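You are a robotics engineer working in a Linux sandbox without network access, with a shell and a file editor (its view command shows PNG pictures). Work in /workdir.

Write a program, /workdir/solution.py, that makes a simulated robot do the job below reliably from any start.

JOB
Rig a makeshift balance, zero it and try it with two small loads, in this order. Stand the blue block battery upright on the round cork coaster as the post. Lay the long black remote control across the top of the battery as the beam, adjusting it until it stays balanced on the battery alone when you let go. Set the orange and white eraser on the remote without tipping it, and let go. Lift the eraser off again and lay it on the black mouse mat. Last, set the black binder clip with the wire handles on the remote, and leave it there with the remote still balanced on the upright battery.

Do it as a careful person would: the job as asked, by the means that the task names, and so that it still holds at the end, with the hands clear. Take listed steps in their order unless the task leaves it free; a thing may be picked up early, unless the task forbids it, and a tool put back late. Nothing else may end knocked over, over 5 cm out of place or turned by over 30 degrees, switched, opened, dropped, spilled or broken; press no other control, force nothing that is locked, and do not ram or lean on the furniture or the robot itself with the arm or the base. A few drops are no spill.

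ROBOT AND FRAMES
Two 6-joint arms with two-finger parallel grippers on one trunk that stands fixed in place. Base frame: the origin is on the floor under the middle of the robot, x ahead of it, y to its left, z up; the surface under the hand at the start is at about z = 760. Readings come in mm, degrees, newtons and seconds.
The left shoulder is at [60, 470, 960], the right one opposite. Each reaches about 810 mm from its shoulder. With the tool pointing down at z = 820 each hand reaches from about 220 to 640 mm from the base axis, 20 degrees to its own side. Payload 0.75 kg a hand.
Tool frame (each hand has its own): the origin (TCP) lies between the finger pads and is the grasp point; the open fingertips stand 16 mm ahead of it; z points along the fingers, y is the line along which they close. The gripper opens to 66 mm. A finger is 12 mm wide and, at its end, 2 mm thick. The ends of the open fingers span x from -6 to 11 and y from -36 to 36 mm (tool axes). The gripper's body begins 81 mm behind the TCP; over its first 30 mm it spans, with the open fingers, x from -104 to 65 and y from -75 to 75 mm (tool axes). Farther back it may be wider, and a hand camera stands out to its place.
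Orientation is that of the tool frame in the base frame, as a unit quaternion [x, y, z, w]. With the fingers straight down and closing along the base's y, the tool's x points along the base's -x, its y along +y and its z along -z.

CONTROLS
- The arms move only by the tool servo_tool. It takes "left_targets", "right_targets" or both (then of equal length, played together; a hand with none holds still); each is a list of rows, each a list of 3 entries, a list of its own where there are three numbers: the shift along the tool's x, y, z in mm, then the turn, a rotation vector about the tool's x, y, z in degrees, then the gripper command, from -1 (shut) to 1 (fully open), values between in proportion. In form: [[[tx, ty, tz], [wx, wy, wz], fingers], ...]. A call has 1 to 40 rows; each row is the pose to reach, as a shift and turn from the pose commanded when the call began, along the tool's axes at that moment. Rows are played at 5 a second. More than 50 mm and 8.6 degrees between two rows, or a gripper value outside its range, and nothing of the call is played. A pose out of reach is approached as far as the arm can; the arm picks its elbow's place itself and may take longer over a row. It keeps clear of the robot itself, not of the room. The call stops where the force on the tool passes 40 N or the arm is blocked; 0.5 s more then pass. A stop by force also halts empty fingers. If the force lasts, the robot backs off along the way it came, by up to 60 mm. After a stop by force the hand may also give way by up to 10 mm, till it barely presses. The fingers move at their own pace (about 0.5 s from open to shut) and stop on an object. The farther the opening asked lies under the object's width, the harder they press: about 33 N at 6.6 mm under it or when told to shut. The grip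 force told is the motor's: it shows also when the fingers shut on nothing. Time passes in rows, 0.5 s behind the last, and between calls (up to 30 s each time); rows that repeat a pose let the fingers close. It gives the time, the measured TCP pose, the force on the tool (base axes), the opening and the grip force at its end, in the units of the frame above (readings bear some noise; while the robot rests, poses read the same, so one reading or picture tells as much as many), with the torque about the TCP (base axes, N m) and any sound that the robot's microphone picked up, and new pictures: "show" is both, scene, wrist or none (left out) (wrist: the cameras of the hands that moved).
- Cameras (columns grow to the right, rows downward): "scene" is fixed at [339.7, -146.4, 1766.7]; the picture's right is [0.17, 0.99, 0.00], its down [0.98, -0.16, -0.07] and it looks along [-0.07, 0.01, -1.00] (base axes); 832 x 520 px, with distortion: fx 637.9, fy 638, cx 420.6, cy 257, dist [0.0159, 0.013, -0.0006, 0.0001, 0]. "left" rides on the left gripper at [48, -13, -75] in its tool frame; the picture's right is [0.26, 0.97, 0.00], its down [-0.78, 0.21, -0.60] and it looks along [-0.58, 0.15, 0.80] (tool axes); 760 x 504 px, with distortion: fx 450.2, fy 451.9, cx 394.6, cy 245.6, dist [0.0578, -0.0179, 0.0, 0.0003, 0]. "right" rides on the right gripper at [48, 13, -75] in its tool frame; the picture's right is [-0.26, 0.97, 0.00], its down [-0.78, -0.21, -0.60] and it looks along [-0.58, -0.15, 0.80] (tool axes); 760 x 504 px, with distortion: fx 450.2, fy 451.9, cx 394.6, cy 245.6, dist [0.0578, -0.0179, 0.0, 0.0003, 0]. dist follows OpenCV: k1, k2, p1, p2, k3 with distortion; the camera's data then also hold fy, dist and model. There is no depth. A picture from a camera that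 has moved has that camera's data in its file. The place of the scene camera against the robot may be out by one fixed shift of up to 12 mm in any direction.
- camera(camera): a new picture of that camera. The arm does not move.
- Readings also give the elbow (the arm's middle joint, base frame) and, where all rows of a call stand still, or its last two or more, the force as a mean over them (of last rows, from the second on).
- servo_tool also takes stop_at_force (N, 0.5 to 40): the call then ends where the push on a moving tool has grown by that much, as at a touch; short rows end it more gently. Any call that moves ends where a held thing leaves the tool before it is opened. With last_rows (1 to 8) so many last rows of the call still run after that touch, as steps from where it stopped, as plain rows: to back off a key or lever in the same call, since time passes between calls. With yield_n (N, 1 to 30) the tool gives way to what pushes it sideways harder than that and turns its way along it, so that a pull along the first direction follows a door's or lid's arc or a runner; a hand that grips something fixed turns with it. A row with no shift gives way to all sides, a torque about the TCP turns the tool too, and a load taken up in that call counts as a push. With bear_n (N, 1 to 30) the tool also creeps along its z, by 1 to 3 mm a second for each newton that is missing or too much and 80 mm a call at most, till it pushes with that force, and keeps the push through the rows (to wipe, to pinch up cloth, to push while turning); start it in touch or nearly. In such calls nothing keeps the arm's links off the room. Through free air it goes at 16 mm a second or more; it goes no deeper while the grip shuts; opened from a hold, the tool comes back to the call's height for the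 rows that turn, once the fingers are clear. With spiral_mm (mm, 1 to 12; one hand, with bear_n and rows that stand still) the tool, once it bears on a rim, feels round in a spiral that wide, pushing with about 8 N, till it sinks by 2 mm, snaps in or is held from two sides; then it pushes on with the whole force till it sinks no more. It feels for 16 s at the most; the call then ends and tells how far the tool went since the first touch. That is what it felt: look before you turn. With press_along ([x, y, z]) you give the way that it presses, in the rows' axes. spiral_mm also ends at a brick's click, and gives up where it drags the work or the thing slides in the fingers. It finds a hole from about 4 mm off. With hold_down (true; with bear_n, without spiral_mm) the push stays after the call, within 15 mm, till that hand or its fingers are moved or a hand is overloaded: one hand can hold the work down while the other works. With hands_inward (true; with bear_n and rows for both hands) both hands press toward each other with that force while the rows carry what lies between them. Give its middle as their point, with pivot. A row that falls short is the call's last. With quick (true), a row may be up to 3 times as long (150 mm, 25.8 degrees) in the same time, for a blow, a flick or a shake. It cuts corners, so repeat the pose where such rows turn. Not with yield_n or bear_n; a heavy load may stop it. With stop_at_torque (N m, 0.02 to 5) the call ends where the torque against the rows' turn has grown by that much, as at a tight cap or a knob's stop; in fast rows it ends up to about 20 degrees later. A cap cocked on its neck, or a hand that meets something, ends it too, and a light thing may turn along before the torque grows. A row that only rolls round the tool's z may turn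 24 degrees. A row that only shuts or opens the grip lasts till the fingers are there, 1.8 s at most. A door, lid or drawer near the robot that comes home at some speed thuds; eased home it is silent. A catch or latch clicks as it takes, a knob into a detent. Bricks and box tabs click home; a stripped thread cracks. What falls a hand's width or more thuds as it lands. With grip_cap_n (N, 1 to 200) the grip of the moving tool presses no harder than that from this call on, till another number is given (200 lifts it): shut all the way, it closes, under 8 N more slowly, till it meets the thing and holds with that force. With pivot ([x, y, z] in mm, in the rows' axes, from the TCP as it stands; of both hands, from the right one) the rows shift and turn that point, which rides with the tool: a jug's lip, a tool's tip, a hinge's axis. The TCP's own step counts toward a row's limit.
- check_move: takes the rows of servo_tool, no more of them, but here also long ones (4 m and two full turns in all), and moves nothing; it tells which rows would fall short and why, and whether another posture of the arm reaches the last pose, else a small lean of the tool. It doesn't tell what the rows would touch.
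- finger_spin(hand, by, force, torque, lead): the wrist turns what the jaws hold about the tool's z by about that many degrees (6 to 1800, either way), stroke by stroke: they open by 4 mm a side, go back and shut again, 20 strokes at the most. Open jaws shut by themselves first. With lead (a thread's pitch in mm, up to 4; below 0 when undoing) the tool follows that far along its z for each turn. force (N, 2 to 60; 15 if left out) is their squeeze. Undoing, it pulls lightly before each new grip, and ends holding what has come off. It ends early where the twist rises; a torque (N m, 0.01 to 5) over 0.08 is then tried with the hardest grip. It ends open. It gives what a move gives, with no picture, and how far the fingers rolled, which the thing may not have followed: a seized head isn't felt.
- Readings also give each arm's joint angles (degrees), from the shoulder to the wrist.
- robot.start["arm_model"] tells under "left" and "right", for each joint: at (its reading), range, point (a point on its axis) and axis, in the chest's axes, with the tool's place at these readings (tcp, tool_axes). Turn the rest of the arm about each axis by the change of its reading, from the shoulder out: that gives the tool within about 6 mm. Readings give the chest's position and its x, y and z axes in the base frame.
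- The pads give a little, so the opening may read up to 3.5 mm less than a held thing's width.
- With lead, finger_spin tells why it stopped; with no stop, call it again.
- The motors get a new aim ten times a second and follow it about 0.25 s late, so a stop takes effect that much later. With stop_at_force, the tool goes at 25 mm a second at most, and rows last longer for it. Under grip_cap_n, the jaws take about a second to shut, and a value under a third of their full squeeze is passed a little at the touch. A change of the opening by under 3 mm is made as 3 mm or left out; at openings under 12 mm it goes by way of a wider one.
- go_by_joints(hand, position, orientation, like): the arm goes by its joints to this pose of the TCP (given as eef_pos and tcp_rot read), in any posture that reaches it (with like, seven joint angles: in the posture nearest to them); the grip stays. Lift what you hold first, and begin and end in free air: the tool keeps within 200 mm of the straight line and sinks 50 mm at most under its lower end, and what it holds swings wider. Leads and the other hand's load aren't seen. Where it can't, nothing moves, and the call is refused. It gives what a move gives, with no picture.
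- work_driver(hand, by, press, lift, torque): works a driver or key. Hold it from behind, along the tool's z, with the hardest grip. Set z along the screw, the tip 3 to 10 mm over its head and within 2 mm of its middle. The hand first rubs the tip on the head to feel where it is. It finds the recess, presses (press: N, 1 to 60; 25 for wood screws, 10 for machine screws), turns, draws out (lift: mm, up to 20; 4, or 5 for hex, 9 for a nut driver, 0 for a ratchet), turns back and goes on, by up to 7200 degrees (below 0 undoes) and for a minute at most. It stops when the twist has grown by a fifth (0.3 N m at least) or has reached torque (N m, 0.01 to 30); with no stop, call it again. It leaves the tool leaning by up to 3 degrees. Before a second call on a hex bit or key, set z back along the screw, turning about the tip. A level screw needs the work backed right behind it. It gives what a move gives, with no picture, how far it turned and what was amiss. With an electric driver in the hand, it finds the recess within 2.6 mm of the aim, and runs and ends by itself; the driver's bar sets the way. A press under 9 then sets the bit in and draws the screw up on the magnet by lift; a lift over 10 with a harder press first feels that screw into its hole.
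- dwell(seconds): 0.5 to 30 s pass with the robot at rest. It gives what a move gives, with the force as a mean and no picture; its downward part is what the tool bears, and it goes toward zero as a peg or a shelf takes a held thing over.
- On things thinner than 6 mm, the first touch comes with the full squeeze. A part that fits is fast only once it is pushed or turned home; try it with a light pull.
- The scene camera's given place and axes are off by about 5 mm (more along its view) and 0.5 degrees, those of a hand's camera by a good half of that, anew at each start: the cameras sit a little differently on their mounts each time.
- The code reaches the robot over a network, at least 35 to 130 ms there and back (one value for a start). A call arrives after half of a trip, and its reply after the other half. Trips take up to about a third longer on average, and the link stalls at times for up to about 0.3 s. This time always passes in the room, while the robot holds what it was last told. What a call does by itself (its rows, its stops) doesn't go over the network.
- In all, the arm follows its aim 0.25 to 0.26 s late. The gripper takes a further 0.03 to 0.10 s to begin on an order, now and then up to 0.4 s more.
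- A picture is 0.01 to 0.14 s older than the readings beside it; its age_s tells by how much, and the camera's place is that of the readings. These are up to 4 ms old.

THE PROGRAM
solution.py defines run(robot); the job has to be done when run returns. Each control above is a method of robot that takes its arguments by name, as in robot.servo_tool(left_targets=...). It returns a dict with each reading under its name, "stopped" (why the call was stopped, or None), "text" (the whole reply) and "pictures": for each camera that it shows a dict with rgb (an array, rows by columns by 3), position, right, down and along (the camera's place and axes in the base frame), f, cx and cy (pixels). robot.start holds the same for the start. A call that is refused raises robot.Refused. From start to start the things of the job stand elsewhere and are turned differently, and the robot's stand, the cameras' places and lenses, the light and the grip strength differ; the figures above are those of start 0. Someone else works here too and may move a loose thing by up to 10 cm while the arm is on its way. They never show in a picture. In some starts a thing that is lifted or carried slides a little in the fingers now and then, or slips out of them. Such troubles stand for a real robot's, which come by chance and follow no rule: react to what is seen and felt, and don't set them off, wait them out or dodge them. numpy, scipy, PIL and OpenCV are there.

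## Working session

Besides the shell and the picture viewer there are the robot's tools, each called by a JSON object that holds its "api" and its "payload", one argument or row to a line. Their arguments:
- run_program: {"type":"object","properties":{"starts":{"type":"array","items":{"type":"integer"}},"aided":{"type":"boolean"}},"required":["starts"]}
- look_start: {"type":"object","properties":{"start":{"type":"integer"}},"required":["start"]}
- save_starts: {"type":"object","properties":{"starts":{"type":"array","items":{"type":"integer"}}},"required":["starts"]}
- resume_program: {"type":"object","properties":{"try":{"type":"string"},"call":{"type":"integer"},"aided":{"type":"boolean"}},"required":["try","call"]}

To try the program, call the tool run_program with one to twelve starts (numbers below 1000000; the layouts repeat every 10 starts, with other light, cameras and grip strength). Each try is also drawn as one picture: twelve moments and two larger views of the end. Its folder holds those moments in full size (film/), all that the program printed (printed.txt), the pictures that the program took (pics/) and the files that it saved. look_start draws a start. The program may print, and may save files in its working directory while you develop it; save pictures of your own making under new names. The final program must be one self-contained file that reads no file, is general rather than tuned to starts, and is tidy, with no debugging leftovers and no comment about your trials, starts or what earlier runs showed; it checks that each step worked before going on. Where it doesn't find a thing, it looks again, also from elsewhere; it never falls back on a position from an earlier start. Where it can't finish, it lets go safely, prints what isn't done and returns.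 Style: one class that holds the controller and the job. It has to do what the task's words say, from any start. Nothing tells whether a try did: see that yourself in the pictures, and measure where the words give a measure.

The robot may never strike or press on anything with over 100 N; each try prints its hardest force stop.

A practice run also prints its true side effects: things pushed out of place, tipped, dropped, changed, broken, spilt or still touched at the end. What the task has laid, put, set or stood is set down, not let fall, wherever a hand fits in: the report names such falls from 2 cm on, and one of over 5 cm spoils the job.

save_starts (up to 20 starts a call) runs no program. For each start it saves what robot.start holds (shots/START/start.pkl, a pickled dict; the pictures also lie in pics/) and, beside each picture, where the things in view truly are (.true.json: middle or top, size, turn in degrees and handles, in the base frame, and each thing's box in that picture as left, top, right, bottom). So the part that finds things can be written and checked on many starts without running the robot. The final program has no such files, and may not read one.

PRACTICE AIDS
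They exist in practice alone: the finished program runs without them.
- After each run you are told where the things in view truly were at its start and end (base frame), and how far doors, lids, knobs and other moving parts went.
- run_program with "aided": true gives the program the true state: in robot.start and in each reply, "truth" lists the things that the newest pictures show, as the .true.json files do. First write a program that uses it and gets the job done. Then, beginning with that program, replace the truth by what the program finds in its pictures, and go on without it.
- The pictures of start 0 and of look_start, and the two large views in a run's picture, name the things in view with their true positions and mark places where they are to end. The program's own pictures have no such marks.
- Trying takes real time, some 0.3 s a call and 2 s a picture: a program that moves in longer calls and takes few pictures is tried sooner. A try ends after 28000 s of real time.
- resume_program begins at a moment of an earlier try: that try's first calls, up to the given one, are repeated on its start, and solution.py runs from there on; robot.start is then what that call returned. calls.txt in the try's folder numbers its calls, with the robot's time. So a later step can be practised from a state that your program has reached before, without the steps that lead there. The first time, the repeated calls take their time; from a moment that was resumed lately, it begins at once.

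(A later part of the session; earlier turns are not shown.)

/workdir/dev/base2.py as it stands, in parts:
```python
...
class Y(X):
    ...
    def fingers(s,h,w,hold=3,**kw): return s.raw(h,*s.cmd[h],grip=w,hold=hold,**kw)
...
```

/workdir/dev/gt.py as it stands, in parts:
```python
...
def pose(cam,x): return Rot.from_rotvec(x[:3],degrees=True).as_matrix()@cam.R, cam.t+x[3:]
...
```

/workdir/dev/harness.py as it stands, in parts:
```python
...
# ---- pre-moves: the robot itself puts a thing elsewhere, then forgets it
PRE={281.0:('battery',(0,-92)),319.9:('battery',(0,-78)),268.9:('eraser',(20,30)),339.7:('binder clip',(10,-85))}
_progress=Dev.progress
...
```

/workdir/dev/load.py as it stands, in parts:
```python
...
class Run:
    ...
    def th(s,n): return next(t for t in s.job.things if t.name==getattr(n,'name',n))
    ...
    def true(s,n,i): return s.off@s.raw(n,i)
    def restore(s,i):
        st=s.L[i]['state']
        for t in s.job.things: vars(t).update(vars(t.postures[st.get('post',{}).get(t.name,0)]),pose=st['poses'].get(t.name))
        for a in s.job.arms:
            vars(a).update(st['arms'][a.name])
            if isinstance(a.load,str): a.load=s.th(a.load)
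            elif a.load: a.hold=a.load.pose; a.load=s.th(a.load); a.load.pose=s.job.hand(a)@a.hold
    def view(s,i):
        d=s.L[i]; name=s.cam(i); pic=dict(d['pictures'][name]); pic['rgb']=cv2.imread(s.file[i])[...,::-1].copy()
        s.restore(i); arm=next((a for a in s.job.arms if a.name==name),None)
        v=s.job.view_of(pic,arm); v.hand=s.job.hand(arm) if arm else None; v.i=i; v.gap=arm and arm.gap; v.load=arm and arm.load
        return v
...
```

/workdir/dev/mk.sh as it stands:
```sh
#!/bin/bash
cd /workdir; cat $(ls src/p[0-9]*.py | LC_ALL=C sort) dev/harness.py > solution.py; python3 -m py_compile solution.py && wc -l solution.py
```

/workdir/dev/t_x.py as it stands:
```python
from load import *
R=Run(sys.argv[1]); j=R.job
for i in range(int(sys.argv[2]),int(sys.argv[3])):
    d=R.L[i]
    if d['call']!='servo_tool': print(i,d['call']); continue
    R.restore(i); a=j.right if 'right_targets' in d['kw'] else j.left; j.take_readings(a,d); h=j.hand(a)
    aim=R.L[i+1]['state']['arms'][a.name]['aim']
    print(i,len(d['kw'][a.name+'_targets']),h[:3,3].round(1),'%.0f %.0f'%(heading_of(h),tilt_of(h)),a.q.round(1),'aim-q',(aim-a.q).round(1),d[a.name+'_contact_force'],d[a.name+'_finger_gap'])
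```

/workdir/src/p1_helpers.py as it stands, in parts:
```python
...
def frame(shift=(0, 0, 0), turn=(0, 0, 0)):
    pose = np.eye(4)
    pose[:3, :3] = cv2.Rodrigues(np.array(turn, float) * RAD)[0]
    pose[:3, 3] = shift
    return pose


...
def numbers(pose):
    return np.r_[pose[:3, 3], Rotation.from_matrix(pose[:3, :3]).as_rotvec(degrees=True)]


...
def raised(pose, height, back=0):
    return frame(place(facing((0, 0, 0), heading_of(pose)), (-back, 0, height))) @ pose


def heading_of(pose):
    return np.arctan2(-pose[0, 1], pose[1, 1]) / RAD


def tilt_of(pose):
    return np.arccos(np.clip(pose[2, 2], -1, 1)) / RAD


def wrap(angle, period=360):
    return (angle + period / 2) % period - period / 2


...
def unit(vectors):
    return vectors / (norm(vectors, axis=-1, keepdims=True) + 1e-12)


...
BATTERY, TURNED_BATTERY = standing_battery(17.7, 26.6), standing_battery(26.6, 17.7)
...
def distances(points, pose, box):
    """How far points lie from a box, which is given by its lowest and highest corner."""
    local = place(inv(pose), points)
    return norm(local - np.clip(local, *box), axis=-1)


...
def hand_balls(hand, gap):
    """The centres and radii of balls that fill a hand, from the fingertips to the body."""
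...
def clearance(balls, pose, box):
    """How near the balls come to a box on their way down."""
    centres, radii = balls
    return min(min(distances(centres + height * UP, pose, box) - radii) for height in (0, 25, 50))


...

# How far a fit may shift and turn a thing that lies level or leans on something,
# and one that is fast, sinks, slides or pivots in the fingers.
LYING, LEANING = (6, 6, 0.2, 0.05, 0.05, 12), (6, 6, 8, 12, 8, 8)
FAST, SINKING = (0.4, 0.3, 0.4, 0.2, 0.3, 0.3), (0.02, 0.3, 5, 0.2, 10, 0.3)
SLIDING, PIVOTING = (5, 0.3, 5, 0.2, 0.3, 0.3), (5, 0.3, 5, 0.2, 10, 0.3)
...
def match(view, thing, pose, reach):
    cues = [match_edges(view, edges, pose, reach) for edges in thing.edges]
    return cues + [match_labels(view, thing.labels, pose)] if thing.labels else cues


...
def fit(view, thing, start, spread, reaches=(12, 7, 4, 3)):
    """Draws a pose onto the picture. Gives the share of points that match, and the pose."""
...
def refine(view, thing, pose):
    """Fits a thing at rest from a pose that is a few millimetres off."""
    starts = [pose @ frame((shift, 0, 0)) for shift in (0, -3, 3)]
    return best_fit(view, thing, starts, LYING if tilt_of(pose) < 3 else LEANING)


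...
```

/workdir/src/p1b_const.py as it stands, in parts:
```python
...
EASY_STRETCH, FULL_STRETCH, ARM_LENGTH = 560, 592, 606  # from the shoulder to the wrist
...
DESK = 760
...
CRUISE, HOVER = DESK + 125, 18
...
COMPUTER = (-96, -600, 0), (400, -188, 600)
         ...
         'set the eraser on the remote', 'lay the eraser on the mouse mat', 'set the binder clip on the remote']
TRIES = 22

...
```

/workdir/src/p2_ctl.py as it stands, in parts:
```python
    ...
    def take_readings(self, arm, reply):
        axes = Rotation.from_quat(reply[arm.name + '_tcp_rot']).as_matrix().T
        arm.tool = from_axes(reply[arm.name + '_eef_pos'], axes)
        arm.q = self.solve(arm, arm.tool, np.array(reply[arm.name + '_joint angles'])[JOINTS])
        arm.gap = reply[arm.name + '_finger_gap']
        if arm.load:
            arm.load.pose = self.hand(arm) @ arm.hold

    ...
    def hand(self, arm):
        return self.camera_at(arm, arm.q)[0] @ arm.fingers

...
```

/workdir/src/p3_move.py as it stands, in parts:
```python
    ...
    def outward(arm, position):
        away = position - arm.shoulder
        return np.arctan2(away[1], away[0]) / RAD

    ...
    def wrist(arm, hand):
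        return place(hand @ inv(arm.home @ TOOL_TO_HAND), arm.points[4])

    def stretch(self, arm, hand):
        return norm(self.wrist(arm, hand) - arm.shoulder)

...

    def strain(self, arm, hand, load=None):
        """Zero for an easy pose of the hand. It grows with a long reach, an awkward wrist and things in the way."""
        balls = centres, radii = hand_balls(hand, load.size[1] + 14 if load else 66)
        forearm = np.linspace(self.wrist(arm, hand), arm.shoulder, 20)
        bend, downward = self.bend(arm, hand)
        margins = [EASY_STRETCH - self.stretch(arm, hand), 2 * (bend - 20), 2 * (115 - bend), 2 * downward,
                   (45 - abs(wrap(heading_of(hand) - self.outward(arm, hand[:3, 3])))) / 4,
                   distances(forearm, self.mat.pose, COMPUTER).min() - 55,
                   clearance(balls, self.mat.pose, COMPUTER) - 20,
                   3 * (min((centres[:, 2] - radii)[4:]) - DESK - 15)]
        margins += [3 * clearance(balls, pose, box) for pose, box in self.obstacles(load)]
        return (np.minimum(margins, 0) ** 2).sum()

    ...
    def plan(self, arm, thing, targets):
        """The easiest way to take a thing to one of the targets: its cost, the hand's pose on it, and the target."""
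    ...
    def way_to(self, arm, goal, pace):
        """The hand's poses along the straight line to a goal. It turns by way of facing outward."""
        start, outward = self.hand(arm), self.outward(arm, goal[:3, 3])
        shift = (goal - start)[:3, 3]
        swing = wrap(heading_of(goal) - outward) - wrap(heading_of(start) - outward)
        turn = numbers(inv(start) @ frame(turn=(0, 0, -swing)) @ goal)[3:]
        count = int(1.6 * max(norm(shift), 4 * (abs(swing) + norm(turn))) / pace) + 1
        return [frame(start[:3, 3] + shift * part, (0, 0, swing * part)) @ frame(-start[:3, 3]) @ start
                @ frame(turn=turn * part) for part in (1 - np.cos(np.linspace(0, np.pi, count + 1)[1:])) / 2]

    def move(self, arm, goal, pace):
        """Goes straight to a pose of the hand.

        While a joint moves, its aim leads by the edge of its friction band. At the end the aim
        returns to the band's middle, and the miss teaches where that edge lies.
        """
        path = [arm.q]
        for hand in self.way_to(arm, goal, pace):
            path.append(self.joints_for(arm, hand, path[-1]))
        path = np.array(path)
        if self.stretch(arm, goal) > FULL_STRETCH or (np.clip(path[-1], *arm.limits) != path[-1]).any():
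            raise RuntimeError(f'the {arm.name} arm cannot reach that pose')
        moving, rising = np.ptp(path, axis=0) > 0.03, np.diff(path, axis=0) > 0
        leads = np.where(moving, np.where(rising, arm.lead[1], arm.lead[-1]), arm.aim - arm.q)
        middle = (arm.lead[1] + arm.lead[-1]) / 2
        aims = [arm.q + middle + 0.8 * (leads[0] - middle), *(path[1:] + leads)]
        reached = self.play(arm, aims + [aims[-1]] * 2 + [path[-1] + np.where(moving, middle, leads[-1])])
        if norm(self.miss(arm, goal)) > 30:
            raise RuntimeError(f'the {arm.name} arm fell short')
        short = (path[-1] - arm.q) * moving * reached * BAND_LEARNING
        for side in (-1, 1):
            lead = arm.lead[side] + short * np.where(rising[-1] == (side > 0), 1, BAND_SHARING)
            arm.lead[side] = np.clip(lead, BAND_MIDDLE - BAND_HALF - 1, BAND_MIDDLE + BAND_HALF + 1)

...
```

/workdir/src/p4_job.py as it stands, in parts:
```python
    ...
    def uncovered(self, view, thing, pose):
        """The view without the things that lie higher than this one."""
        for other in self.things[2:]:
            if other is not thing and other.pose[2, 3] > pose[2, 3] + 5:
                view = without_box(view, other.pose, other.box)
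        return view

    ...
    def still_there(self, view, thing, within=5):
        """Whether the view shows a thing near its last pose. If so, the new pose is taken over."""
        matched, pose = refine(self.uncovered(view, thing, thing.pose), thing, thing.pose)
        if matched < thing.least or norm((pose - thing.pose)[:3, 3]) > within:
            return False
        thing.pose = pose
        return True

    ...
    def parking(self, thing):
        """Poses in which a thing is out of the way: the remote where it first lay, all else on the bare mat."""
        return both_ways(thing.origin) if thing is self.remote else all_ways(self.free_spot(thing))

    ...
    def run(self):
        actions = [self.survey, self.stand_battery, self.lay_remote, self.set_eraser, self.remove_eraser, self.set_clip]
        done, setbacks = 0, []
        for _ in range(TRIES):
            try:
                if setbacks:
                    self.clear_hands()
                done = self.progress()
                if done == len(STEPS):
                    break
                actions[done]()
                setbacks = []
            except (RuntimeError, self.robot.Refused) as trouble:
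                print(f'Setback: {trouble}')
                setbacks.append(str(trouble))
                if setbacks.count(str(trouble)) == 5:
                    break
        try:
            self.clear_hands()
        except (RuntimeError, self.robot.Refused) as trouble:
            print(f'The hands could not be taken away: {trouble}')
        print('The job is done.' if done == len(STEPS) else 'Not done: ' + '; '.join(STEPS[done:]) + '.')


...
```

```bash
cd /workdir/runs; cat 02[0-3]*/trace.txt 019*/trace.txt | grep "measure" | awk '{n=($5=="remote"||$5=="binder")?$7:$6; k=$4" "$5; a[k]=a[k]" "n} END{for(k in a) print k":"a[k]}' | python3 -c "
import sys,numpy as np
for l in sys.stdin:
    k,v=l.split(':'); v=np.sort(np.array(v.split(),float)); print(k,len(v),v[:14],np.median(v))"; cd ../dev; python3 t_x.py 023_start125 182 203
```

```text
182 camera
183 1 [ 338.80  165.30  765.80] -88 24 [ 39.00  25.00 118.90  43.70  27.90 -91.20] aim-q [-0.00 -0.00  0.10 -0.30 -0.20 -0.00] [0.4, -1.4, -1.4] 59.8
184 1 [ 338.70  164.70  766.00] -89 24 [ 38.90  25.00 118.90  44.20  28.00 -92.00] aim-q [ 0.10  0.10  0.10 -0.90 -0.30  0.80] [2.1, -0.9, 1.2] 59.8
185 1 [ 338.40  164.30  766.10] -89 24 [ 39.00  25.00 118.90  44.50  27.90 -92.30] aim-q [-0.00  0.30  0.00 -1.10 -0.20  1.10] [5.8, -2.8, 2.1] 59.8
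186 1 [ 338.20  164.30  766.00] -89 24 [ 39.00  25.00 119.00  44.50  27.90 -92.20] aim-q [-0.00  0.40 -0.00 -1.10 -0.10  1.00] [5.8, -2.8, 2.3] 59.8
187 1 [ 338.30  165.30  765.60] -89 24 [ 39.00  25.00 119.00  43.80  27.90 -91.60] aim-q [-0.00  0.60  0.00 -0.40 -0.10  0.30] [0.6, 0.4, 2.0] 59.8
188 1 [ 337.60  164.80  765.70] -89 24 [ 39.00  25.00 119.00  44.20  28.00 -91.90] aim-q [-0.00  0.70 -0.00 -0.80 -0.30  0.70] [-3.4, 1.2, 3.6] 59.8
189 1 [ 337.60  164.30  765.90] -89 24 [ 39.10  25.00 119.00  44.30  28.00 -92.20] aim-q [-0.10  0.80 -0.00 -1.00 -0.20  0.90] [-0.3, -0.8, 4.7] 59.8
190 1 [ 337.10  164.40  764.70] -89 24 [ 39.10  25.20 119.00  44.60  28.00 -92.40] aim-q [-0.10  0.80 -0.00 -1.20 -0.20  1.20] [-0.3, 0.4, 5.8] 59.8
191 1 [ 336.70  165.20  763.20] -89 24 [ 39.00  25.40 119.00  44.50  28.00 -92.30] aim-q [-0.10  0.70 -0.00 -1.10 -0.20  1.10] [-5.6, 3.8, 3.6] 59.8
192 1 [ 336.70  165.20  763.20] -89 24 [ 39.00  25.30 119.10  44.70  27.90 -92.60] aim-q [-0.00  0.90 -0.10 -1.40 -0.10  1.30] [-3.3, 2.8, 7.1] 59.8
193 1 [ 336.80  165.10  763.20] -88 24 [ 39.10  25.40 119.00  44.50  27.90 -92.00] aim-q [-0.10  1.00 -0.00 -1.10 -0.20  0.70] [-0.6, 2.6, 7.8] 59.8
194 1 [ 336.80  165.10  763.20] -88 24 [ 39.10  25.40 119.00  44.50  27.90 -92.00] aim-q [-0.10  1.20 -0.00 -1.10 -0.20  0.70] [-3.0, 4.0, 10.2] 59.8
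195 1 [ 336.90  165.00  763.30] -88 24 [ 39.00  25.40 119.10  44.90  27.90 -92.40] aim-q [-0.00  1.30 -0.10 -1.60 -0.10  1.10] [0.1, 3.6, 12.1] 59.8
196 2 [ 336.50  165.10  763.30] -89 24 [ 39.20  25.30 119.10  44.10  27.70 -91.70] aim-q [-0.20  0.50 -0.10 -0.80  0.00  0.50] [0.5, -0.9, 1.7] 59.8
197 7 [ 336.50  165.10  763.20] -89 24 [ 39.20  25.30 119.00  44.10  27.90 -91.70] aim-q [-0.20  0.40  0.00 -0.70 -0.20  0.40] [0.2, 0.4, 1.5] 45.6
198 10 [ 335.10  166.40  779.20] -89 23 [ 39.20  22.70 119.00  40.00  30.20 -87.30] aim-q [-0.20 -0.80  0.00 -0.20 -0.30  0.00] [-0.5, -0.1, -6.4] 45.6
199 camera
200 7 [ 334.70  166.30  796.30] -89 24 [ 39.00  20.10 118.90  37.90  32.40 -84.90] aim-q [ 0.00  0.00  0.00  0.00  0.00  0.00] [-3.4, 0.3, 0.0] 10.2
201 5 [ 169.70 -230.30  994.60] 50 1 [ 65.60 -16.60 117.30  -1.20  80.00  15.70] aim-q [-0.30  0.30 -0.00  0.40  0.10 -0.20] [-0.1, -0.1, -0.3] 66.0
202 7 [ 334.40  166.60  796.00] -89 24 [ 39.10  20.10 118.90  37.50  32.40 -84.70] aim-q [-0.10 -0.00 -0.00  0.30 -0.00 -0.20] [0.2, 0.7, 1.1] 0.0Traceback (most recent call last):
  File "<string>", line 4, in <module>
    k,v=l.split(':'); v=np.sort(np.array(v.split(),float)); print(k,len(v),v[:14],np.median(v))
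                                ~~~~~~~~^^^^^^^^^^^^^^^^^
ValueError: could not convert string to float: 'in'
```

```bash
cd /workdir/dev; cat > t_close.py <<'E'
from load import *
from collections import defaultdict
out=defaultdict(list)
for run in sorted(os.listdir('/workdir/runs')):
    if run[:3] not in sys.argv[1].split(','): continue
    R=Run(run); j=R.job
    if run=='023_start120': R.trace='\n'.join(R.trace.splitlines()[:25])
    for l in R.trace.splitlines():
        m=re.match(r' *(\d+) +\d+ +measure (\w+) ([a-z ]+) ([\d.]+) (\w+)',l)
        if not m: continue
        i=int(m.group(1)); v=R.view(i); th=R.th(m.group(3))
        if th.pose is None: continue
        u=j.uncovered(v,th,th.pose); a,p=refine(u,th,th.pose)
        b,p2=fit(u,th,p,(1,1,1.5,0.7,0.7,1),(4,3,3))
        d=norm(v.pose[:3,3]-th.pose[:3,3]); e=numbers(inv(p)@R.true(th,i))[:3]
        out[th.name].append((a,b,d,run[2:].replace('start',''),i,m.group(5),numbers(inv(p)@p2)[:3],e,norm((p-th.pose)[:3,3])))
for k,rows in out.items():
    print(k,len(rows),'median',np.median([r[0] for r in rows]).round(2),np.median([r[1] for r in rows]).round(2))
    for r in sorted(rows,key=lambda r:r[0])[:12]: print('   %.2f %.2f d%.0f'%r[:3],*r[3:8],'%.1f'%r[8])
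E
(python3 t_close.py 019,020,021 > /tmp/c1.txt &  python3 t_close.py 022,023 > /tmp/c2.txt; wait); cat /tmp/c1.txt /tmp/c2.txt
```

```text
battery 130 median 0.85 0.91
   0.50 0.67 d105 9_112 124 None [ 1.00 -0.07 -1.09] [  0.44  -0.44 -14.16] 0.7
   0.52 0.70 d106 9_112 88 None [ 1.05 -0.07 -1.12] [  0.50  -0.49 -14.11] 0.8
   0.52 0.69 d105 9_112 107 None [ 1.00 -0.06 -1.08] [  0.26  -0.46 -14.15] 0.5
   0.53 0.70 d104 9_112 145 at [ 1.01 -0.07 -1.11] [  0.33  -0.51 -14.07] 0.6
   0.55 0.74 d113 9_111 441 at [-0.15  0.07 -0.39] [  1.63  -0.21 -14.62] 0.4
   0.63 0.93 d290 1_118 137 at [ 1.91 -1.06 -1.33] [ 2.16  0.72  0.16] 0.7
   0.63 0.67 d293 9_112 281 at [ 1.13 -0.42 -0.83] [-0.47  1.85  0.23] 2.5
   0.65 0.79 d142 9_112 84 at [ 0.64 -0.07 -0.72] [ -0.02  -0.19 -14.66] 2.9
   0.65 0.78 d141 9_112 100 at [ 0.64 -0.06 -0.75] [  0.21  -0.15 -14.55] 3.1
   0.65 0.79 d142 9_112 119 at [ 0.61 -0.06 -0.69] [  0.03  -0.43 -14.71] 2.3
   0.65 0.79 d140 9_112 136 at [ 0.70 -0.07 -0.82] [  0.33  -0.25 -14.63] 2.7
   0.66 0.90 d107 9_112 186 at [-0.10 -0.77 -0.44] [  3.57  -0.88 -13.71] 0.6
coaster 26 median 0.88 0.9
   0.78 0.78 d130 1_113 79 at [ 0.08 -0.04 -0.05] [-0.31  1.93  0.72] 0.6
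   0.78 0.78 d119 1_117 80 at [ 0.19 -0.06 -0.04] [ 1.48  1.68  0.62] 0.7
   0.80 0.78 d129 9_113 76 at [-0.07 -0.07  0.02] [-0.19  1.92  0.14] 0.3
   0.80 0.85 d134 0_117 64 at [ 0.21 -0.02 -0.19] [ 1.48  2.38  0.41] 2.7
   0.80 0.78 d119 0_117 79 at [ 0.13 -0.07 -0.02] [ 0.97  2.11  0.53] 0.6
   0.82 0.82 d133 0_117 299 at [ 0.12 -0.02 -0.22] [ 1.62  2.97  0.70] 3.4
   0.82 0.82 d126 1_102 84 at [ 0.04 -0.04 -0.01] [ 1.05  0.86  0.48] 0.4
   0.82 0.85 d146 1_113 65 at [ 0.18  0.13 -0.19] [-0.08  2.41  0.41] 2.3
   0.85 0.80 d127 9_112 251 at [-0.14 -0.11 -0.03] [ 1.56  1.14  1.10] 0.4
   0.85 0.85 d135 1_117 64 at [ 0.06 -0.02 -0.06] [ 1.15  2.23  0.49] 2.4
   0.88 0.90 d141 9_112 236 at [ 0.36  0.12 -0.32] [ 1.90  1.26  0.86] 2.6
   0.88 0.88 d145 9_113 64 at [-0.10 -0.04 -0.02] [-0.31  2.03  0.39] 1.5
remote control 105 median 0.79 0.81
   0.21 0.24 d106 0_117 184 None [ 1.00  0.35  0.49] [ 0.73 -7.98 -0.26] 2.4
   0.25 0.31 d139 1_100 109 None [-0.50  0.35  0.90] [-49.95  14.26   0.12] 5.0
   0.44 0.52 d122 0_118 412 at [-0.88 -0.98  0.43] [-1.92  0.87  0.06] 1.1
   0.54 0.67 d135 0_118 943 at [-0.06 -0.25  0.51] [-1.86  0.49  0.27] 2.2
   0.54 0.70 d141 0_118 782 at [-2.53  0.50  3.23] [-2.81  0.27  0.98] 2.2
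   0.55 0.73 d112 0_118 814 at [-0.67  0.14  1.35] [-1.89 -0.02  0.46] 1.1
   0.55 0.66 d139 0_118 748 at [-0.57  0.12  0.90] [-2.41  0.32  0.91] 1.9
   0.56 0.69 d142 0_118 874 at [-1.22  0.23  1.99] [-2.07  0.26 -0.12] 1.8
   0.57 0.75 d111 0_118 933 at [ 0.08 -0.34  0.46] [-1.13 -0.09 -0.43] 1.3
   0.57 0.82 d107 1_113 138 at [ 1.33 -0.46  1.34] [ 2.53  0.28  0.75] 0.6
   0.58 0.68 d111 0_117 415 at [ 0.18 -0.22 -0.34] [ 1.68 -2.50 -0.16] 0.3
   0.60 0.68 d141 0_118 900 at [-1.81 -0.07  1.96] [-2.31  0.34 -0.00] 1.8
eraser 49 median 0.84 0.84
   0.18 0.16 d141 9_113 203 None [ 0.76 -0.13 -0.78] [ 29.05   1.74   0.03] 2.4
   0.54 0.76 d112 0_111 306 at [ 0.40  0.00 -0.21] [ 0.85  0.18 -0.27] 0.3
   0.58 0.75 d107 1_113 233 at [ 0.28 -0.11 -0.12] [ 0.72  2.85  0.45] 0.8
   0.74 0.78 d103 0_118 218 at [ 0.73 -0.00 -0.65] [ 2.95 -0.21 -0.51] 0.1
   0.74 0.76 d106 9_113 270 at [ 0.46 -0.01 -0.39] [ 1.93  2.02 -0.19] 0.3
   0.77 0.85 d104 9_112 310 at [ 0.50 -0.14 -0.61] [ 2.79 -0.42 -0.50] 0.4
   0.77 0.84 d130 0_117 142 at [ 1.08 -0.16 -1.04] [ 2.95  0.78 -0.83] 2.7
   0.78 0.75 d102 1_102 197 at [ 0.46 -0.08 -0.37] [ 1.77  1.04 -0.29] 0.5
   0.78 0.77 d107 1_100 220 at [ 0.40 -0.05 -0.41] [ 1.87  1.96  0.61] 0.6
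   0.78 0.78 d98 0_117 248 at [ 0.06 -0.00 -0.04] [ 1.36  0.57  0.01] 0.4
   0.78 0.82 d103 1_118 154 at [ 0.58 -0.01 -0.50] [ 2.26  0.34 -0.29] 0.2
   0.78 0.84 d97 0_117 146 at [ 0.73 -0.16 -0.61] [ 3.07  0.71 -0.63] 0.2
binder clip 26 median 0.8 0.81
   0.18 0.24 d130 0_118 670 None [ 1.48  0.08 -1.24] [-120.40  -31.34   25.70] 0.6
   0.20 0.22 d132 0_118 472 None [ 1.59  0.01 -1.14] [-121.44  -31.54   26.06] 2.2
   0.40 0.58 d103 0_118 332 at [ 0.05  0.16  0.47] [ 0.83  0.54  1.49] 1.0
   0.55 0.52 d137 1_118 268 at [-0.78  0.12  0.66] [-3.48  0.13  2.21] 1.7
   0.56 0.60 d136 0_118 326 at [ 0.52  0.15  0.49] [ 1.22  0.39  2.37] 3.0
   0.60 0.64 d104 1_118 273 at [-0.28  0.17  0.42] [-4.78  0.04  1.87] 1.3
   0.67 0.67 d98 0_117 472 at [ 0.02  0.02  0.02] [ 1.11  1.51 -1.01] 0.4
   0.71 0.71 d103 0_118 305 at [-0.03  0.05  0.06] [ 0.98  1.21 -1.10] 0.3
   0.73 0.75 d106 1_114 304 at [-0.01  0.01  0.05] [ 1.00  1.32 -1.08] 0.6
   0.73 0.73 d104 1_118 245 at [ 0.01  0.04  0.03] [ 1.07  0.96 -0.86] 0.3
   0.76 0.77 d108 1_100 260 at [ 0.14 -0.01 -0.06] [ 1.22  1.09 -0.57] 0.4
   0.78 0.78 d113 0_111 347 at [-0.06  0.02  0.08] [ 1.77  0.25 -1.11] 0.6
battery 47 median 0.88 0.91
   0.33 0.39 d132 3_125 102 at [-0.41 -0.53  1.97] [-7.01  5.40 -0.38] 5.8
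   0.34 0.39 d126 3_120 56 at [-0.68  0.55  0.21] [ 2.86 -7.07 -0.51] 7.6
   0.39 0.39 d176 3_125 98 at [ 0.06 -0.22  0.95] [ 0.96 -2.88 -0.40] 5.0
   0.57 0.59 d132 3_125 57 at [-0.16  1.46  2.68] [ 7.25 -3.26 -0.72] 5.3
   0.59 0.72 d297 3_125 374 at [ 1.88 -1.17 -1.30] [ 0.44  0.31  0.23] 0.2
   0.63 0.88 d291 2_120 123 at [ 2.24 -0.75 -1.52] [-0.73  1.44  0.45] 3.2
   0.64 0.67 d173 3_120 52 at [ 0.08 -0.31  1.53] [-5.56  3.78 -0.46] 5.2
   0.65 0.67 d179 3_125 52 at [ 0.02  0.37  0.38] [ 7.14 -4.52 -0.53] 7.3
   0.73 0.90 d126 2_125 58 at [ 0.67 -0.04 -1.05] [ 2.27 -0.09  0.78] 0.9
   0.75 0.80 d297 3_125 351 at [ 1.59  0.02 -1.22] [ 0.18  1.92  0.11] 2.7
   0.79 0.84 d167 2_120 90 at [-0.11 -0.05 -0.21] [ 0.25 -1.62  0.28] 2.6
   0.79 0.79 d299 2_125 122 at [ 1.45 -0.01 -1.02] [-0.64  1.94  0.21] 2.9
coaster 14 median 0.98 0.98
   0.90 0.90 d127 2_120 79 at [ 0.00 -0.03 -0.03] [ 0.11  1.60  0.25] 0.2
   0.93 0.93 d125 3_123 99 at [ 0.02 -0.02 -0.05] [ 0.37  1.91  0.77] 0.5
   0.95 0.98 d131 3_125 158 at [ 0.07 -0.06 -0.10] [ 0.21  1.92  1.38] 0.8
   0.97 0.97 d142 2_120 65 at [-0.05 -0.06 -0.05] [ 0.28  1.59  0.17] 1.3
   0.97 0.97 d125 2_123 83 at [ 0.07 -0.03 -0.01] [-0.58  2.29  0.46] 0.4
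   0.97 0.97 d129 3_129 125 at [ 0.01 -0.05 -0.01] [ 0.48  0.90  0.00] 0.3
   0.98 0.98 d141 2_123 68 at [-0.03 -0.04 -0.07] [-0.13  2.21  0.53] 1.8
   0.98 0.98 d145 3_129 108 at [-0.05 -0.08  0.03] [ 0.28  1.13 -0.05] 1.6
   1.00 0.96 d144 2_125 64 at [ 0.03 -0.05 -0.15] [-0.13  1.33  0.45] 1.4
   1.00 0.98 d130 2_125 78 at [ 0.00 -0.09 -0.07] [ 0.26  1.77  0.70] 0.6
   1.00 1.00 d143 2_129 74 at [-0.06 -0.06  0.08] [ 0.57  1.08 -0.23] 2.2
   1.00 1.00 d128 2_129 88 at [ 0.05 -0.04  0.00] [-0.01  0.88 -0.16] 0.6
remote control 47 median 0.8 0.82
   0.24 0.14 d137 3_125 219 None [ 0.24  0.16 -0.08] [-100.41   11.42    0.25] 3.9
   0.56 0.81 d105 3_125 285 at [-0.08 -0.11  0.45] [-1.23  1.18 -0.67] 0.7
   0.56 0.81 d105 3_125 327 at [-0.22  0.33  0.94] [-1.54  0.46 -0.37] 0.8
   0.65 0.84 d141 3_125 321 at [-0.50  0.19  0.60] [-1.88  0.21  0.26] 1.2
   0.66 0.72 d117 2_120 183 at [-0.30 -0.35  0.27] [-1.78  0.62 -0.13] 0.9
   0.70 0.69 d139 2_125 172 at [-0.08 -0.16  0.13] [-1.43  0.81  0.42] 2.5
   0.70 0.89 d125 2_125 284 at [-0.42 -0.49  0.21] [-1.98  1.02  0.42] 0.5
   0.74 0.71 d113 3_129 308 at [ 0.13 -0.57 -0.27] [ 1.02 -0.18 -0.05] 0.8
   0.74 0.74 d114 3_123 199 at [ 0.07  0.20  0.37] [ 2.82 -0.33  0.06] 0.8
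   0.74 0.71 d119 3_129 223 at [ 0.04  0.09  0.12] [ 1.28 -0.24 -0.47] 0.8
   0.75 0.70 d122 2_129 263 at [-0.24 -0.04 -0.25] [ 0.97  0.20 -0.91] 0.7
   0.75 0.76 d135 2_129 163 at [ 0.22  0.75  0.94] [ 1.30 -0.21 -0.20] 1.3
eraser 36 median 0.82 0.85
   0.31 0.81 d109 3_125 453 None [ 1.40 -0.06 -0.96] [ 2.81  1.01 -0.22] 0.4
   0.33 0.82 d109 3_125 393 None [ 1.47 -0.05 -1.05] [ 2.89  1.13 -0.27] 0.4
   0.34 0.65 d109 3_125 472 None [ 1.18 -0.13 -0.98] [ 2.70  0.93 -0.20] 0.4
   0.36 0.82 d109 3_125 432 None [ 1.35 -0.14 -0.91] [ 2.78  0.85 -0.23] 0.7
   0.36 0.81 d109 3_125 414 None [ 1.34 -0.25 -0.97] [ 2.90  0.96 -0.22] 0.6
   0.48 0.81 d109 2_125 166 at [ 1.12 -0.09 -0.70] [ 1.54  1.19 -0.07] 0.1
   0.57 0.78 d106 2_129 198 at [ 0.34  0.01 -0.15] [ 0.94  1.45 -0.78] 0.2
   0.58 0.81 d102 2_123 210 at [ 0.32  0.21 -0.14] [ 1.39  2.75  0.21] 0.7
   0.61 0.81 d102 3_123 217 at [ 0.29  0.03 -0.10] [ 1.00  2.03  0.19] 0.3
   0.77 0.80 d103 2_123 171 at [ 0.42 -0.06 -0.43] [ 1.49  2.18 -0.06] 0.5
   0.78 0.78 d104 2_120 199 at [ 0.31 -0.05 -0.17] [ 0.87  2.03 -0.03] 0.5
   0.78 0.83 d102 3_123 54 at [ 0.33  0.12 -0.31] [ 1.48  1.62  0.18] 0.1
binder clip 14 median 0.81 0.81
   0.73 0.73 d110 2_125 264 at [ 0.14  0.01 -0.03] [ 0.21  0.92 -0.66] 0.2
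   0.74 0.74 d107 2_129 241 at [-0.21  0.05  0.20] [-0.28  1.03 -1.47] 0.8
   0.74 0.75 d108 3_129 60 at [ 0.04 -0.07  0.08] [-0.21  1.31 -1.47] 0.8
   0.74 0.76 d139 3_129 279 at [ 0.03 -0.01  0.15] [-0.38 -0.21 -0.50] 1.6
   0.76 0.76 d103 3_123 257 at [-0.04 -0.01  0.02] [ 0.92  1.04 -0.55] 0.5
   0.78 0.78 d103 2_123 250 at [-0.01  0.01  0.03] [ 0.64  1.72 -0.44] 0.7
   0.80 0.80 d105 2_120 238 at [-0.08  0.05  0.08] [ 0.00  1.16 -0.92] 0.4
   0.83 0.83 d142 2_125 255 at [ 0.27 -0.01 -0.16] [ 0.15  1.00 -0.52] 1.3
   0.84 0.85 d139 2_120 233 at [ 0.02  0.04  0.03] [-0.35  1.13 -0.75] 0.7
   0.84 0.84 d137 2_123 246 at [ 0.17  0.01 -0.14] [ 0.26  1.15 -0.28] 1.5
   0.86 0.86 d141 2_129 235 at [-0.17  0.03  0.23] [-0.77  0.92 -0.90] 0.6
   0.86 0.86 d137 3_123 251 at [ 0.06 -0.00 -0.05] [ 0.42  0.96 -0.51] 1.6
```

```bash
cd /workdir/dev; cat > t_comp.py <<'E'
from load import *
R=Run('023_start120'); j=R.job
for i in (93,94,95,105,115,125):
    R.restore(i); a=j.right; 
    if R.L[i]['call']=='servo_tool': j.take_readings(a,R.L[i])
    h=j.hand(a); c,r=hand_balls(h,a.gap)
    d=distances(c,j.mat.pose,COMPUTER)-r
    fore=np.linspace(j.wrist(a,h),a.shoulder,20)
    print(i,h[:3,3],heading_of(h),d.min(),d.argmin(),distances(fore,j.mat.pose,COMPUTER).min(),j.mat.pose[:3,3])
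print([ (t['name'],t['centre'],t['size'],t['yaw']) for t in R.L[0]['truth'] if 'key' not in t['name'].split()[-1:]])
E
python3 t_comp.py
```

```text
93 [ 316.45 -256.19  840.84] -0.825865576599636 21.624473982381033 4 121.97778756595065 [ 426.67 -142.63  760.00]
94 [ 314.72 -257.44  883.71] -0.7932486537701642 21.758075322948713 14 122.88134955671319 [ 426.67 -142.63  760.00]
95 [ 319.01 -255.65  886.60] 8.322194973376757 -5.37861473815266 12 80.68382231407108 [ 426.67 -142.63  760.00]
105 [ 320.51 -255.31  886.78] 10.448875602416184 -5.433418173772246 12 80.52349587221995 [ 426.67 -142.63  760.00]
115 [ 317.74 -251.87  889.11] 12.189671245864423 -4.768784802134224 12 76.25663336497723 [ 426.67 -142.63  760.00]
125 [ 321.09 -255.44  888.74] 12.971843923988049 -8.559213973124564 12 73.07894647581945 [ 426.67 -142.63  760.00]
[('block battery', [410.0, -180.0, 787.0], [26.0, 18.0, 48.0], -90.0), ('coaster', [430.0, -60.0, 766.0], [100.0, 100.0, 6.0], -90.0), ('remote control', [290.0, 168.0, 769.0], [46.0, 175.0, 17.0], 175.0), ('eraser', [330.0, -50.0, 769.0], [62.0, 22.0, 12.0], -90.0), ('mouse mat', [421.0, -143.0, 761.0], [320.0, 274.0, 3.0], -91.0), ('binder clip', [330.0, -160.0, 771.0], [32.0, 53.0, 17.0], 0.0)]
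```

```bash
cd /workdir; rm -rf dev/src_v32; cp -r src dev/src_v32; python3 - <<'E'
import re
def sub(f,a,b):
    s=open(f).read(); assert s.count(a)==1,(f,a,s.count(a)); open(f,'w').write(s.replace(a,b))
sub('src/p1_helpers.py','''# How far a fit may shift and turn a thing that lies level or leans on something,
# and one that is fast, sinks, slides or pivots in the fingers.
LYING, LEANING = (6, 6, 0.2, 0.05, 0.05, 12), (6, 6, 8, 12, 8, 8)
''','''# How far a fit may shift and turn a thing: one that lies level or leans on something, one that is
# seen from a slightly wrong place, and one that is fast, sinks, slides or pivots in the fingers.
LYING, LEANING, MISJUDGED = (6, 6, 0.2, 0.05, 0.05, 12), (6, 6, 8, 12, 8, 8), (1, 1, 1.5, 0.7, 0.7, 1)
''')
sub('src/p4_job.py','''        matched, pose = refine(self.uncovered(view, thing, thing.pose), thing, thing.pose)
        if matched < thing.least or''','''        view = self.uncovered(view, thing, thing.pose)
        matched, pose = refine(view, thing, thing.pose)
        matched = max(matched, fit(view, thing, pose, MISJUDGED, (4, 3, 3))[0])
        if matched < thing.least or''')
sub('src/p3_move.py','''    def strain(self, arm, hand, load=None):
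        """Zero for an easy pose of the hand. It grows with a long reach, an awkward wrist and things in the way."""
        balls = centres, radii = hand_balls(hand, load.size[1] + 14 if load else 66)
        forearm = np.linspace(self.wrist(arm, hand), arm.shoulder, 20)
        bend, downward = self.bend(arm, hand)
        margins = [EASY_STRETCH - self.stretch(arm, hand), 2 * (bend - 20), 2 * (115 - bend), 2 * downward,
                   (45 - abs(wrap(heading_of(hand) - self.outward(arm, hand[:3, 3])))) / 4,
                   distances(forearm, self.mat.pose, COMPUTER).min() - 55,
                   clearance(balls, self.mat.pose, COMPUTER) - 20,
                   3 * (min((centres[:, 2] - radii)[4:]) - DESK - 15)]
''','''    def leeway(self, arm, hand):
        """How far hand and forearm stay from the computer."""
        if self.mat.pose is None:
            return np.inf
        forearm = np.linspace(self.wrist(arm, hand), arm.shoulder, 20), 35
        return min(min(distances(centres, self.mat.pose, COMPUTER) - radii)
                   for centres, radii in (forearm, hand_balls(hand, 50)))

    def strain(self, arm, hand, load=None):
        """Zero for an easy pose of the hand. It grows with a long reach, an awkward wrist and things in the way."""
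        balls = centres, radii = hand_balls(hand, load.size[1] + 14 if load else 66)
        bend, downward = self.bend(arm, hand)
        margins = [EASY_STRETCH - self.stretch(arm, hand), 2 * (bend - 20), 2 * (115 - bend), 2 * downward,
                   (45 - abs(wrap(heading_of(hand) - self.outward(arm, hand[:3, 3])))) / 4,
                   self.leeway(arm, hand) - 20, 3 * (min((centres[:, 2] - radii)[4:]) - DESK - 15)]
''')
sub('src/p3_move.py','''        """The hand's poses along the straight line to a goal. It turns by way of facing outward."""''',
'''        """The hand's poses on the way to a goal.

        It turns by way of facing outward. It goes straight, or in a bow if the computer is too near.
        """''')
sub('src/p3_move.py','''        count = int(1.6 * max(norm(shift), 4 * (abs(swing) + norm(turn))) / pace) + 1
        return [frame(start[:3, 3] + shift * part, (0, 0, swing * part)) @ frame(-start[:3, 3]) @ start
                @ frame(turn=turn * part) for part in (1 - np.cos(np.linspace(0, np.pi, count + 1)[1:])) / 2]
''','''        needed = min(self.leeway(arm, start), self.leeway(arm, goal), 20) - 5
        for bow in range(0, 121, 20):
            count = int(1.6 * max(norm(shift) + 3 * bow, 4 * (abs(swing) + norm(turn))) / pace) + 1
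            way = [frame(start[:3, 3] + shift * part + (0, bow * np.sin(np.pi * part), 0), (0, 0, swing * part))
                   @ frame(-start[:3, 3]) @ start @ frame(turn=turn * part)
                   for part in (1 - np.cos(np.linspace(0, np.pi, count + 1)[1:])) / 2]
            if min(self.leeway(arm, hand) for hand in way) > needed:
                return way
        raise RuntimeError(f'the computer is in the way of the {arm.name} hand')
''')
sub('src/p3_move.py','"""Goes straight to a pose of the hand.','"""Goes directly to a pose of the hand.')
E
cd dev; cat > t_bow.py <<'E'
from load import *
# replays the moves of past runs through the new way_to: which ones bow?
for run in sys.argv[1:]:
    R=Run(run); j=R.job; n=0; worst=99
    for i,d in enumerate(R.L):
        if d['call']!='servo_tool' or 'state' not in d or i+1>=len(R.L) or (run=='023_start120' and i>100): continue
        R.restore(i); a=j.right if 'right_targets' in d['kw'] else j.left
        if j.mat.pose is None or len(d['kw'][a.name+'_targets'])<4: continue
        start=j.hand(a); q=a.q; j.take_readings(a,d); goal=j.hand(a); a.q=q
        way=j.way_to(a,goal,22); P=np.array([h[:3,3] for h in way]); e=unit(goal[:3,3]-start[:3,3])
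        off=norm(np.cross(P-start[:3,3],e),axis=1).max(); lw=min(j.leeway(a,h) for h in way); worst=min(worst,lw)
        if off>1: print(run,i,start[:3,3],goal[:3,3],'bow %.0f leeway %.0f'%(off,lw))
    print(run,'worst',worst)
R=Run('023_start120'); j=R.job; R.restore(95); a=j.right; b=j.battery
vars(b).update(vars(TURNED_BATTERY),pose=b.pose); print(b.pose[:3,3],heading_of(b.pose))
c,g,t=j.plan(a,b,j.parking(b)); goal=b.pose@raised(g,b.top-b.grip+20,back=18); goal=raised(goal,CRUISE-goal[2,3])
for h in j.way_to(a,goal,22)[::4]: print(h[:3,3],'%.0f %.0f leeway %.0f strain %.0f'%(heading_of(h),tilt_of(h),j.leeway(a,h),j.strain(a,h)))
E
python3 t_bow.py 023_start120 023_start125 023_start129 022_start120 022_start123 021_start113
```

```text
023_start120 91 [ 356.16 -211.18  883.01] [ 316.51 -257.10  887.47] bow 13 leeway 18
023_start120 worst -5.3786147381526135
023_start125 84 [ 464.47 -205.76  885.06] [ 170.94 -229.92  997.18] bow 20 leeway 16
023_start125 95 [ 402.40 -173.20  884.02] [ 464.06 -219.23  885.19] bow 16 leeway 8
023_start125 worst 8.29319825385808
023_start129 276 [ 310.64 -292.35  884.52] [ 393.77 -243.06  885.64] bow 17 leeway 17
023_start129 worst 13.156534173922502
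022_start120 43 [ 381.35 -161.41  883.96] [ 269.96 -225.89  893.19] bow 17 leeway 27
022_start120 worst 18.242984905173557
022_start123 43 [ 373.12 -163.60  883.09] [ 266.42 -227.81  892.20] bow 17 leeway 25
022_start123 worst 19.184757020400866
021_start113 43 [ 375.66 -162.89  883.95] [ 266.68 -226.01  893.55] bow 17 leeway 27
021_start113 worst 20.23533257254934
[ 412.41 -272.09  762.54] -91.33585541676398
[ 314.87 -257.20  883.71] -1 25 leeway 22 strain 0
[ 318.42 -251.53  883.76] 3 23 leeway 17 strain 7
[ 326.37 -239.30  883.87] 10 19 leeway 14 strain 35
[ 337.94 -224.33  884.02] 21 14 leeway 21 strain 0
[ 352.00 -213.94  884.21] 34 7 leeway 23 strain 0
[ 367.16 -215.49  884.41] 47 0 leeway 27 strain 0
[ 381.96 -230.52  884.60] 61 7 leeway 20 strain 0
[ 394.93 -252.96  884.77] 73 13 leeway 15 strain 29
[ 404.81 -273.91  884.91] 82 18 leeway 11 strain 76
[ 410.63 -287.02  884.98] 87 20 leeway 10 strain 117
```

```bash
cd /workdir; python3 - <<'E'
def sub(f,a,b):
    s=open(f).read(); assert s.count(a)==1,(f,a,s.count(a)); open(f,'w').write(s.replace(a,b))
sub('src/p4_job.py','done, setbacks = 0, []','done = setbacks = 0')
sub('src/p4_job.py','                setbacks = []\n','                setbacks = 0\n')
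sub('src/p4_job.py','''                setbacks.append(str(trouble))
                if setbacks.count(str(trouble)) == 5:
''','''                setbacks += 1
                if setbacks == SETBACKS_IN_A_ROW:
''')
sub('src/p1b_const.py','TRIES = 22','TRIES, SETBACKS_IN_A_ROW = 30, 7')
sub('dev/harness.py',"PRE={281.0:('battery',(0,-92)),319.9:('battery',(0,-78)),268.9:('eraser',(20,30)),339.7:('binder clip',(10,-85))}","PRE={281.0:('battery',(0,-92))}")
E
cat dev/mk.sh; dev/mk.sh; python3 -c "import solution"
```

```text
#!/bin/bash
cd /workdir; cat $(ls src/p[0-9]*.py | LC_ALL=C sort) dev/harness.py > solution.py; python3 -m py_compile solution.py && wc -l solution.py
1393 solution.py
```

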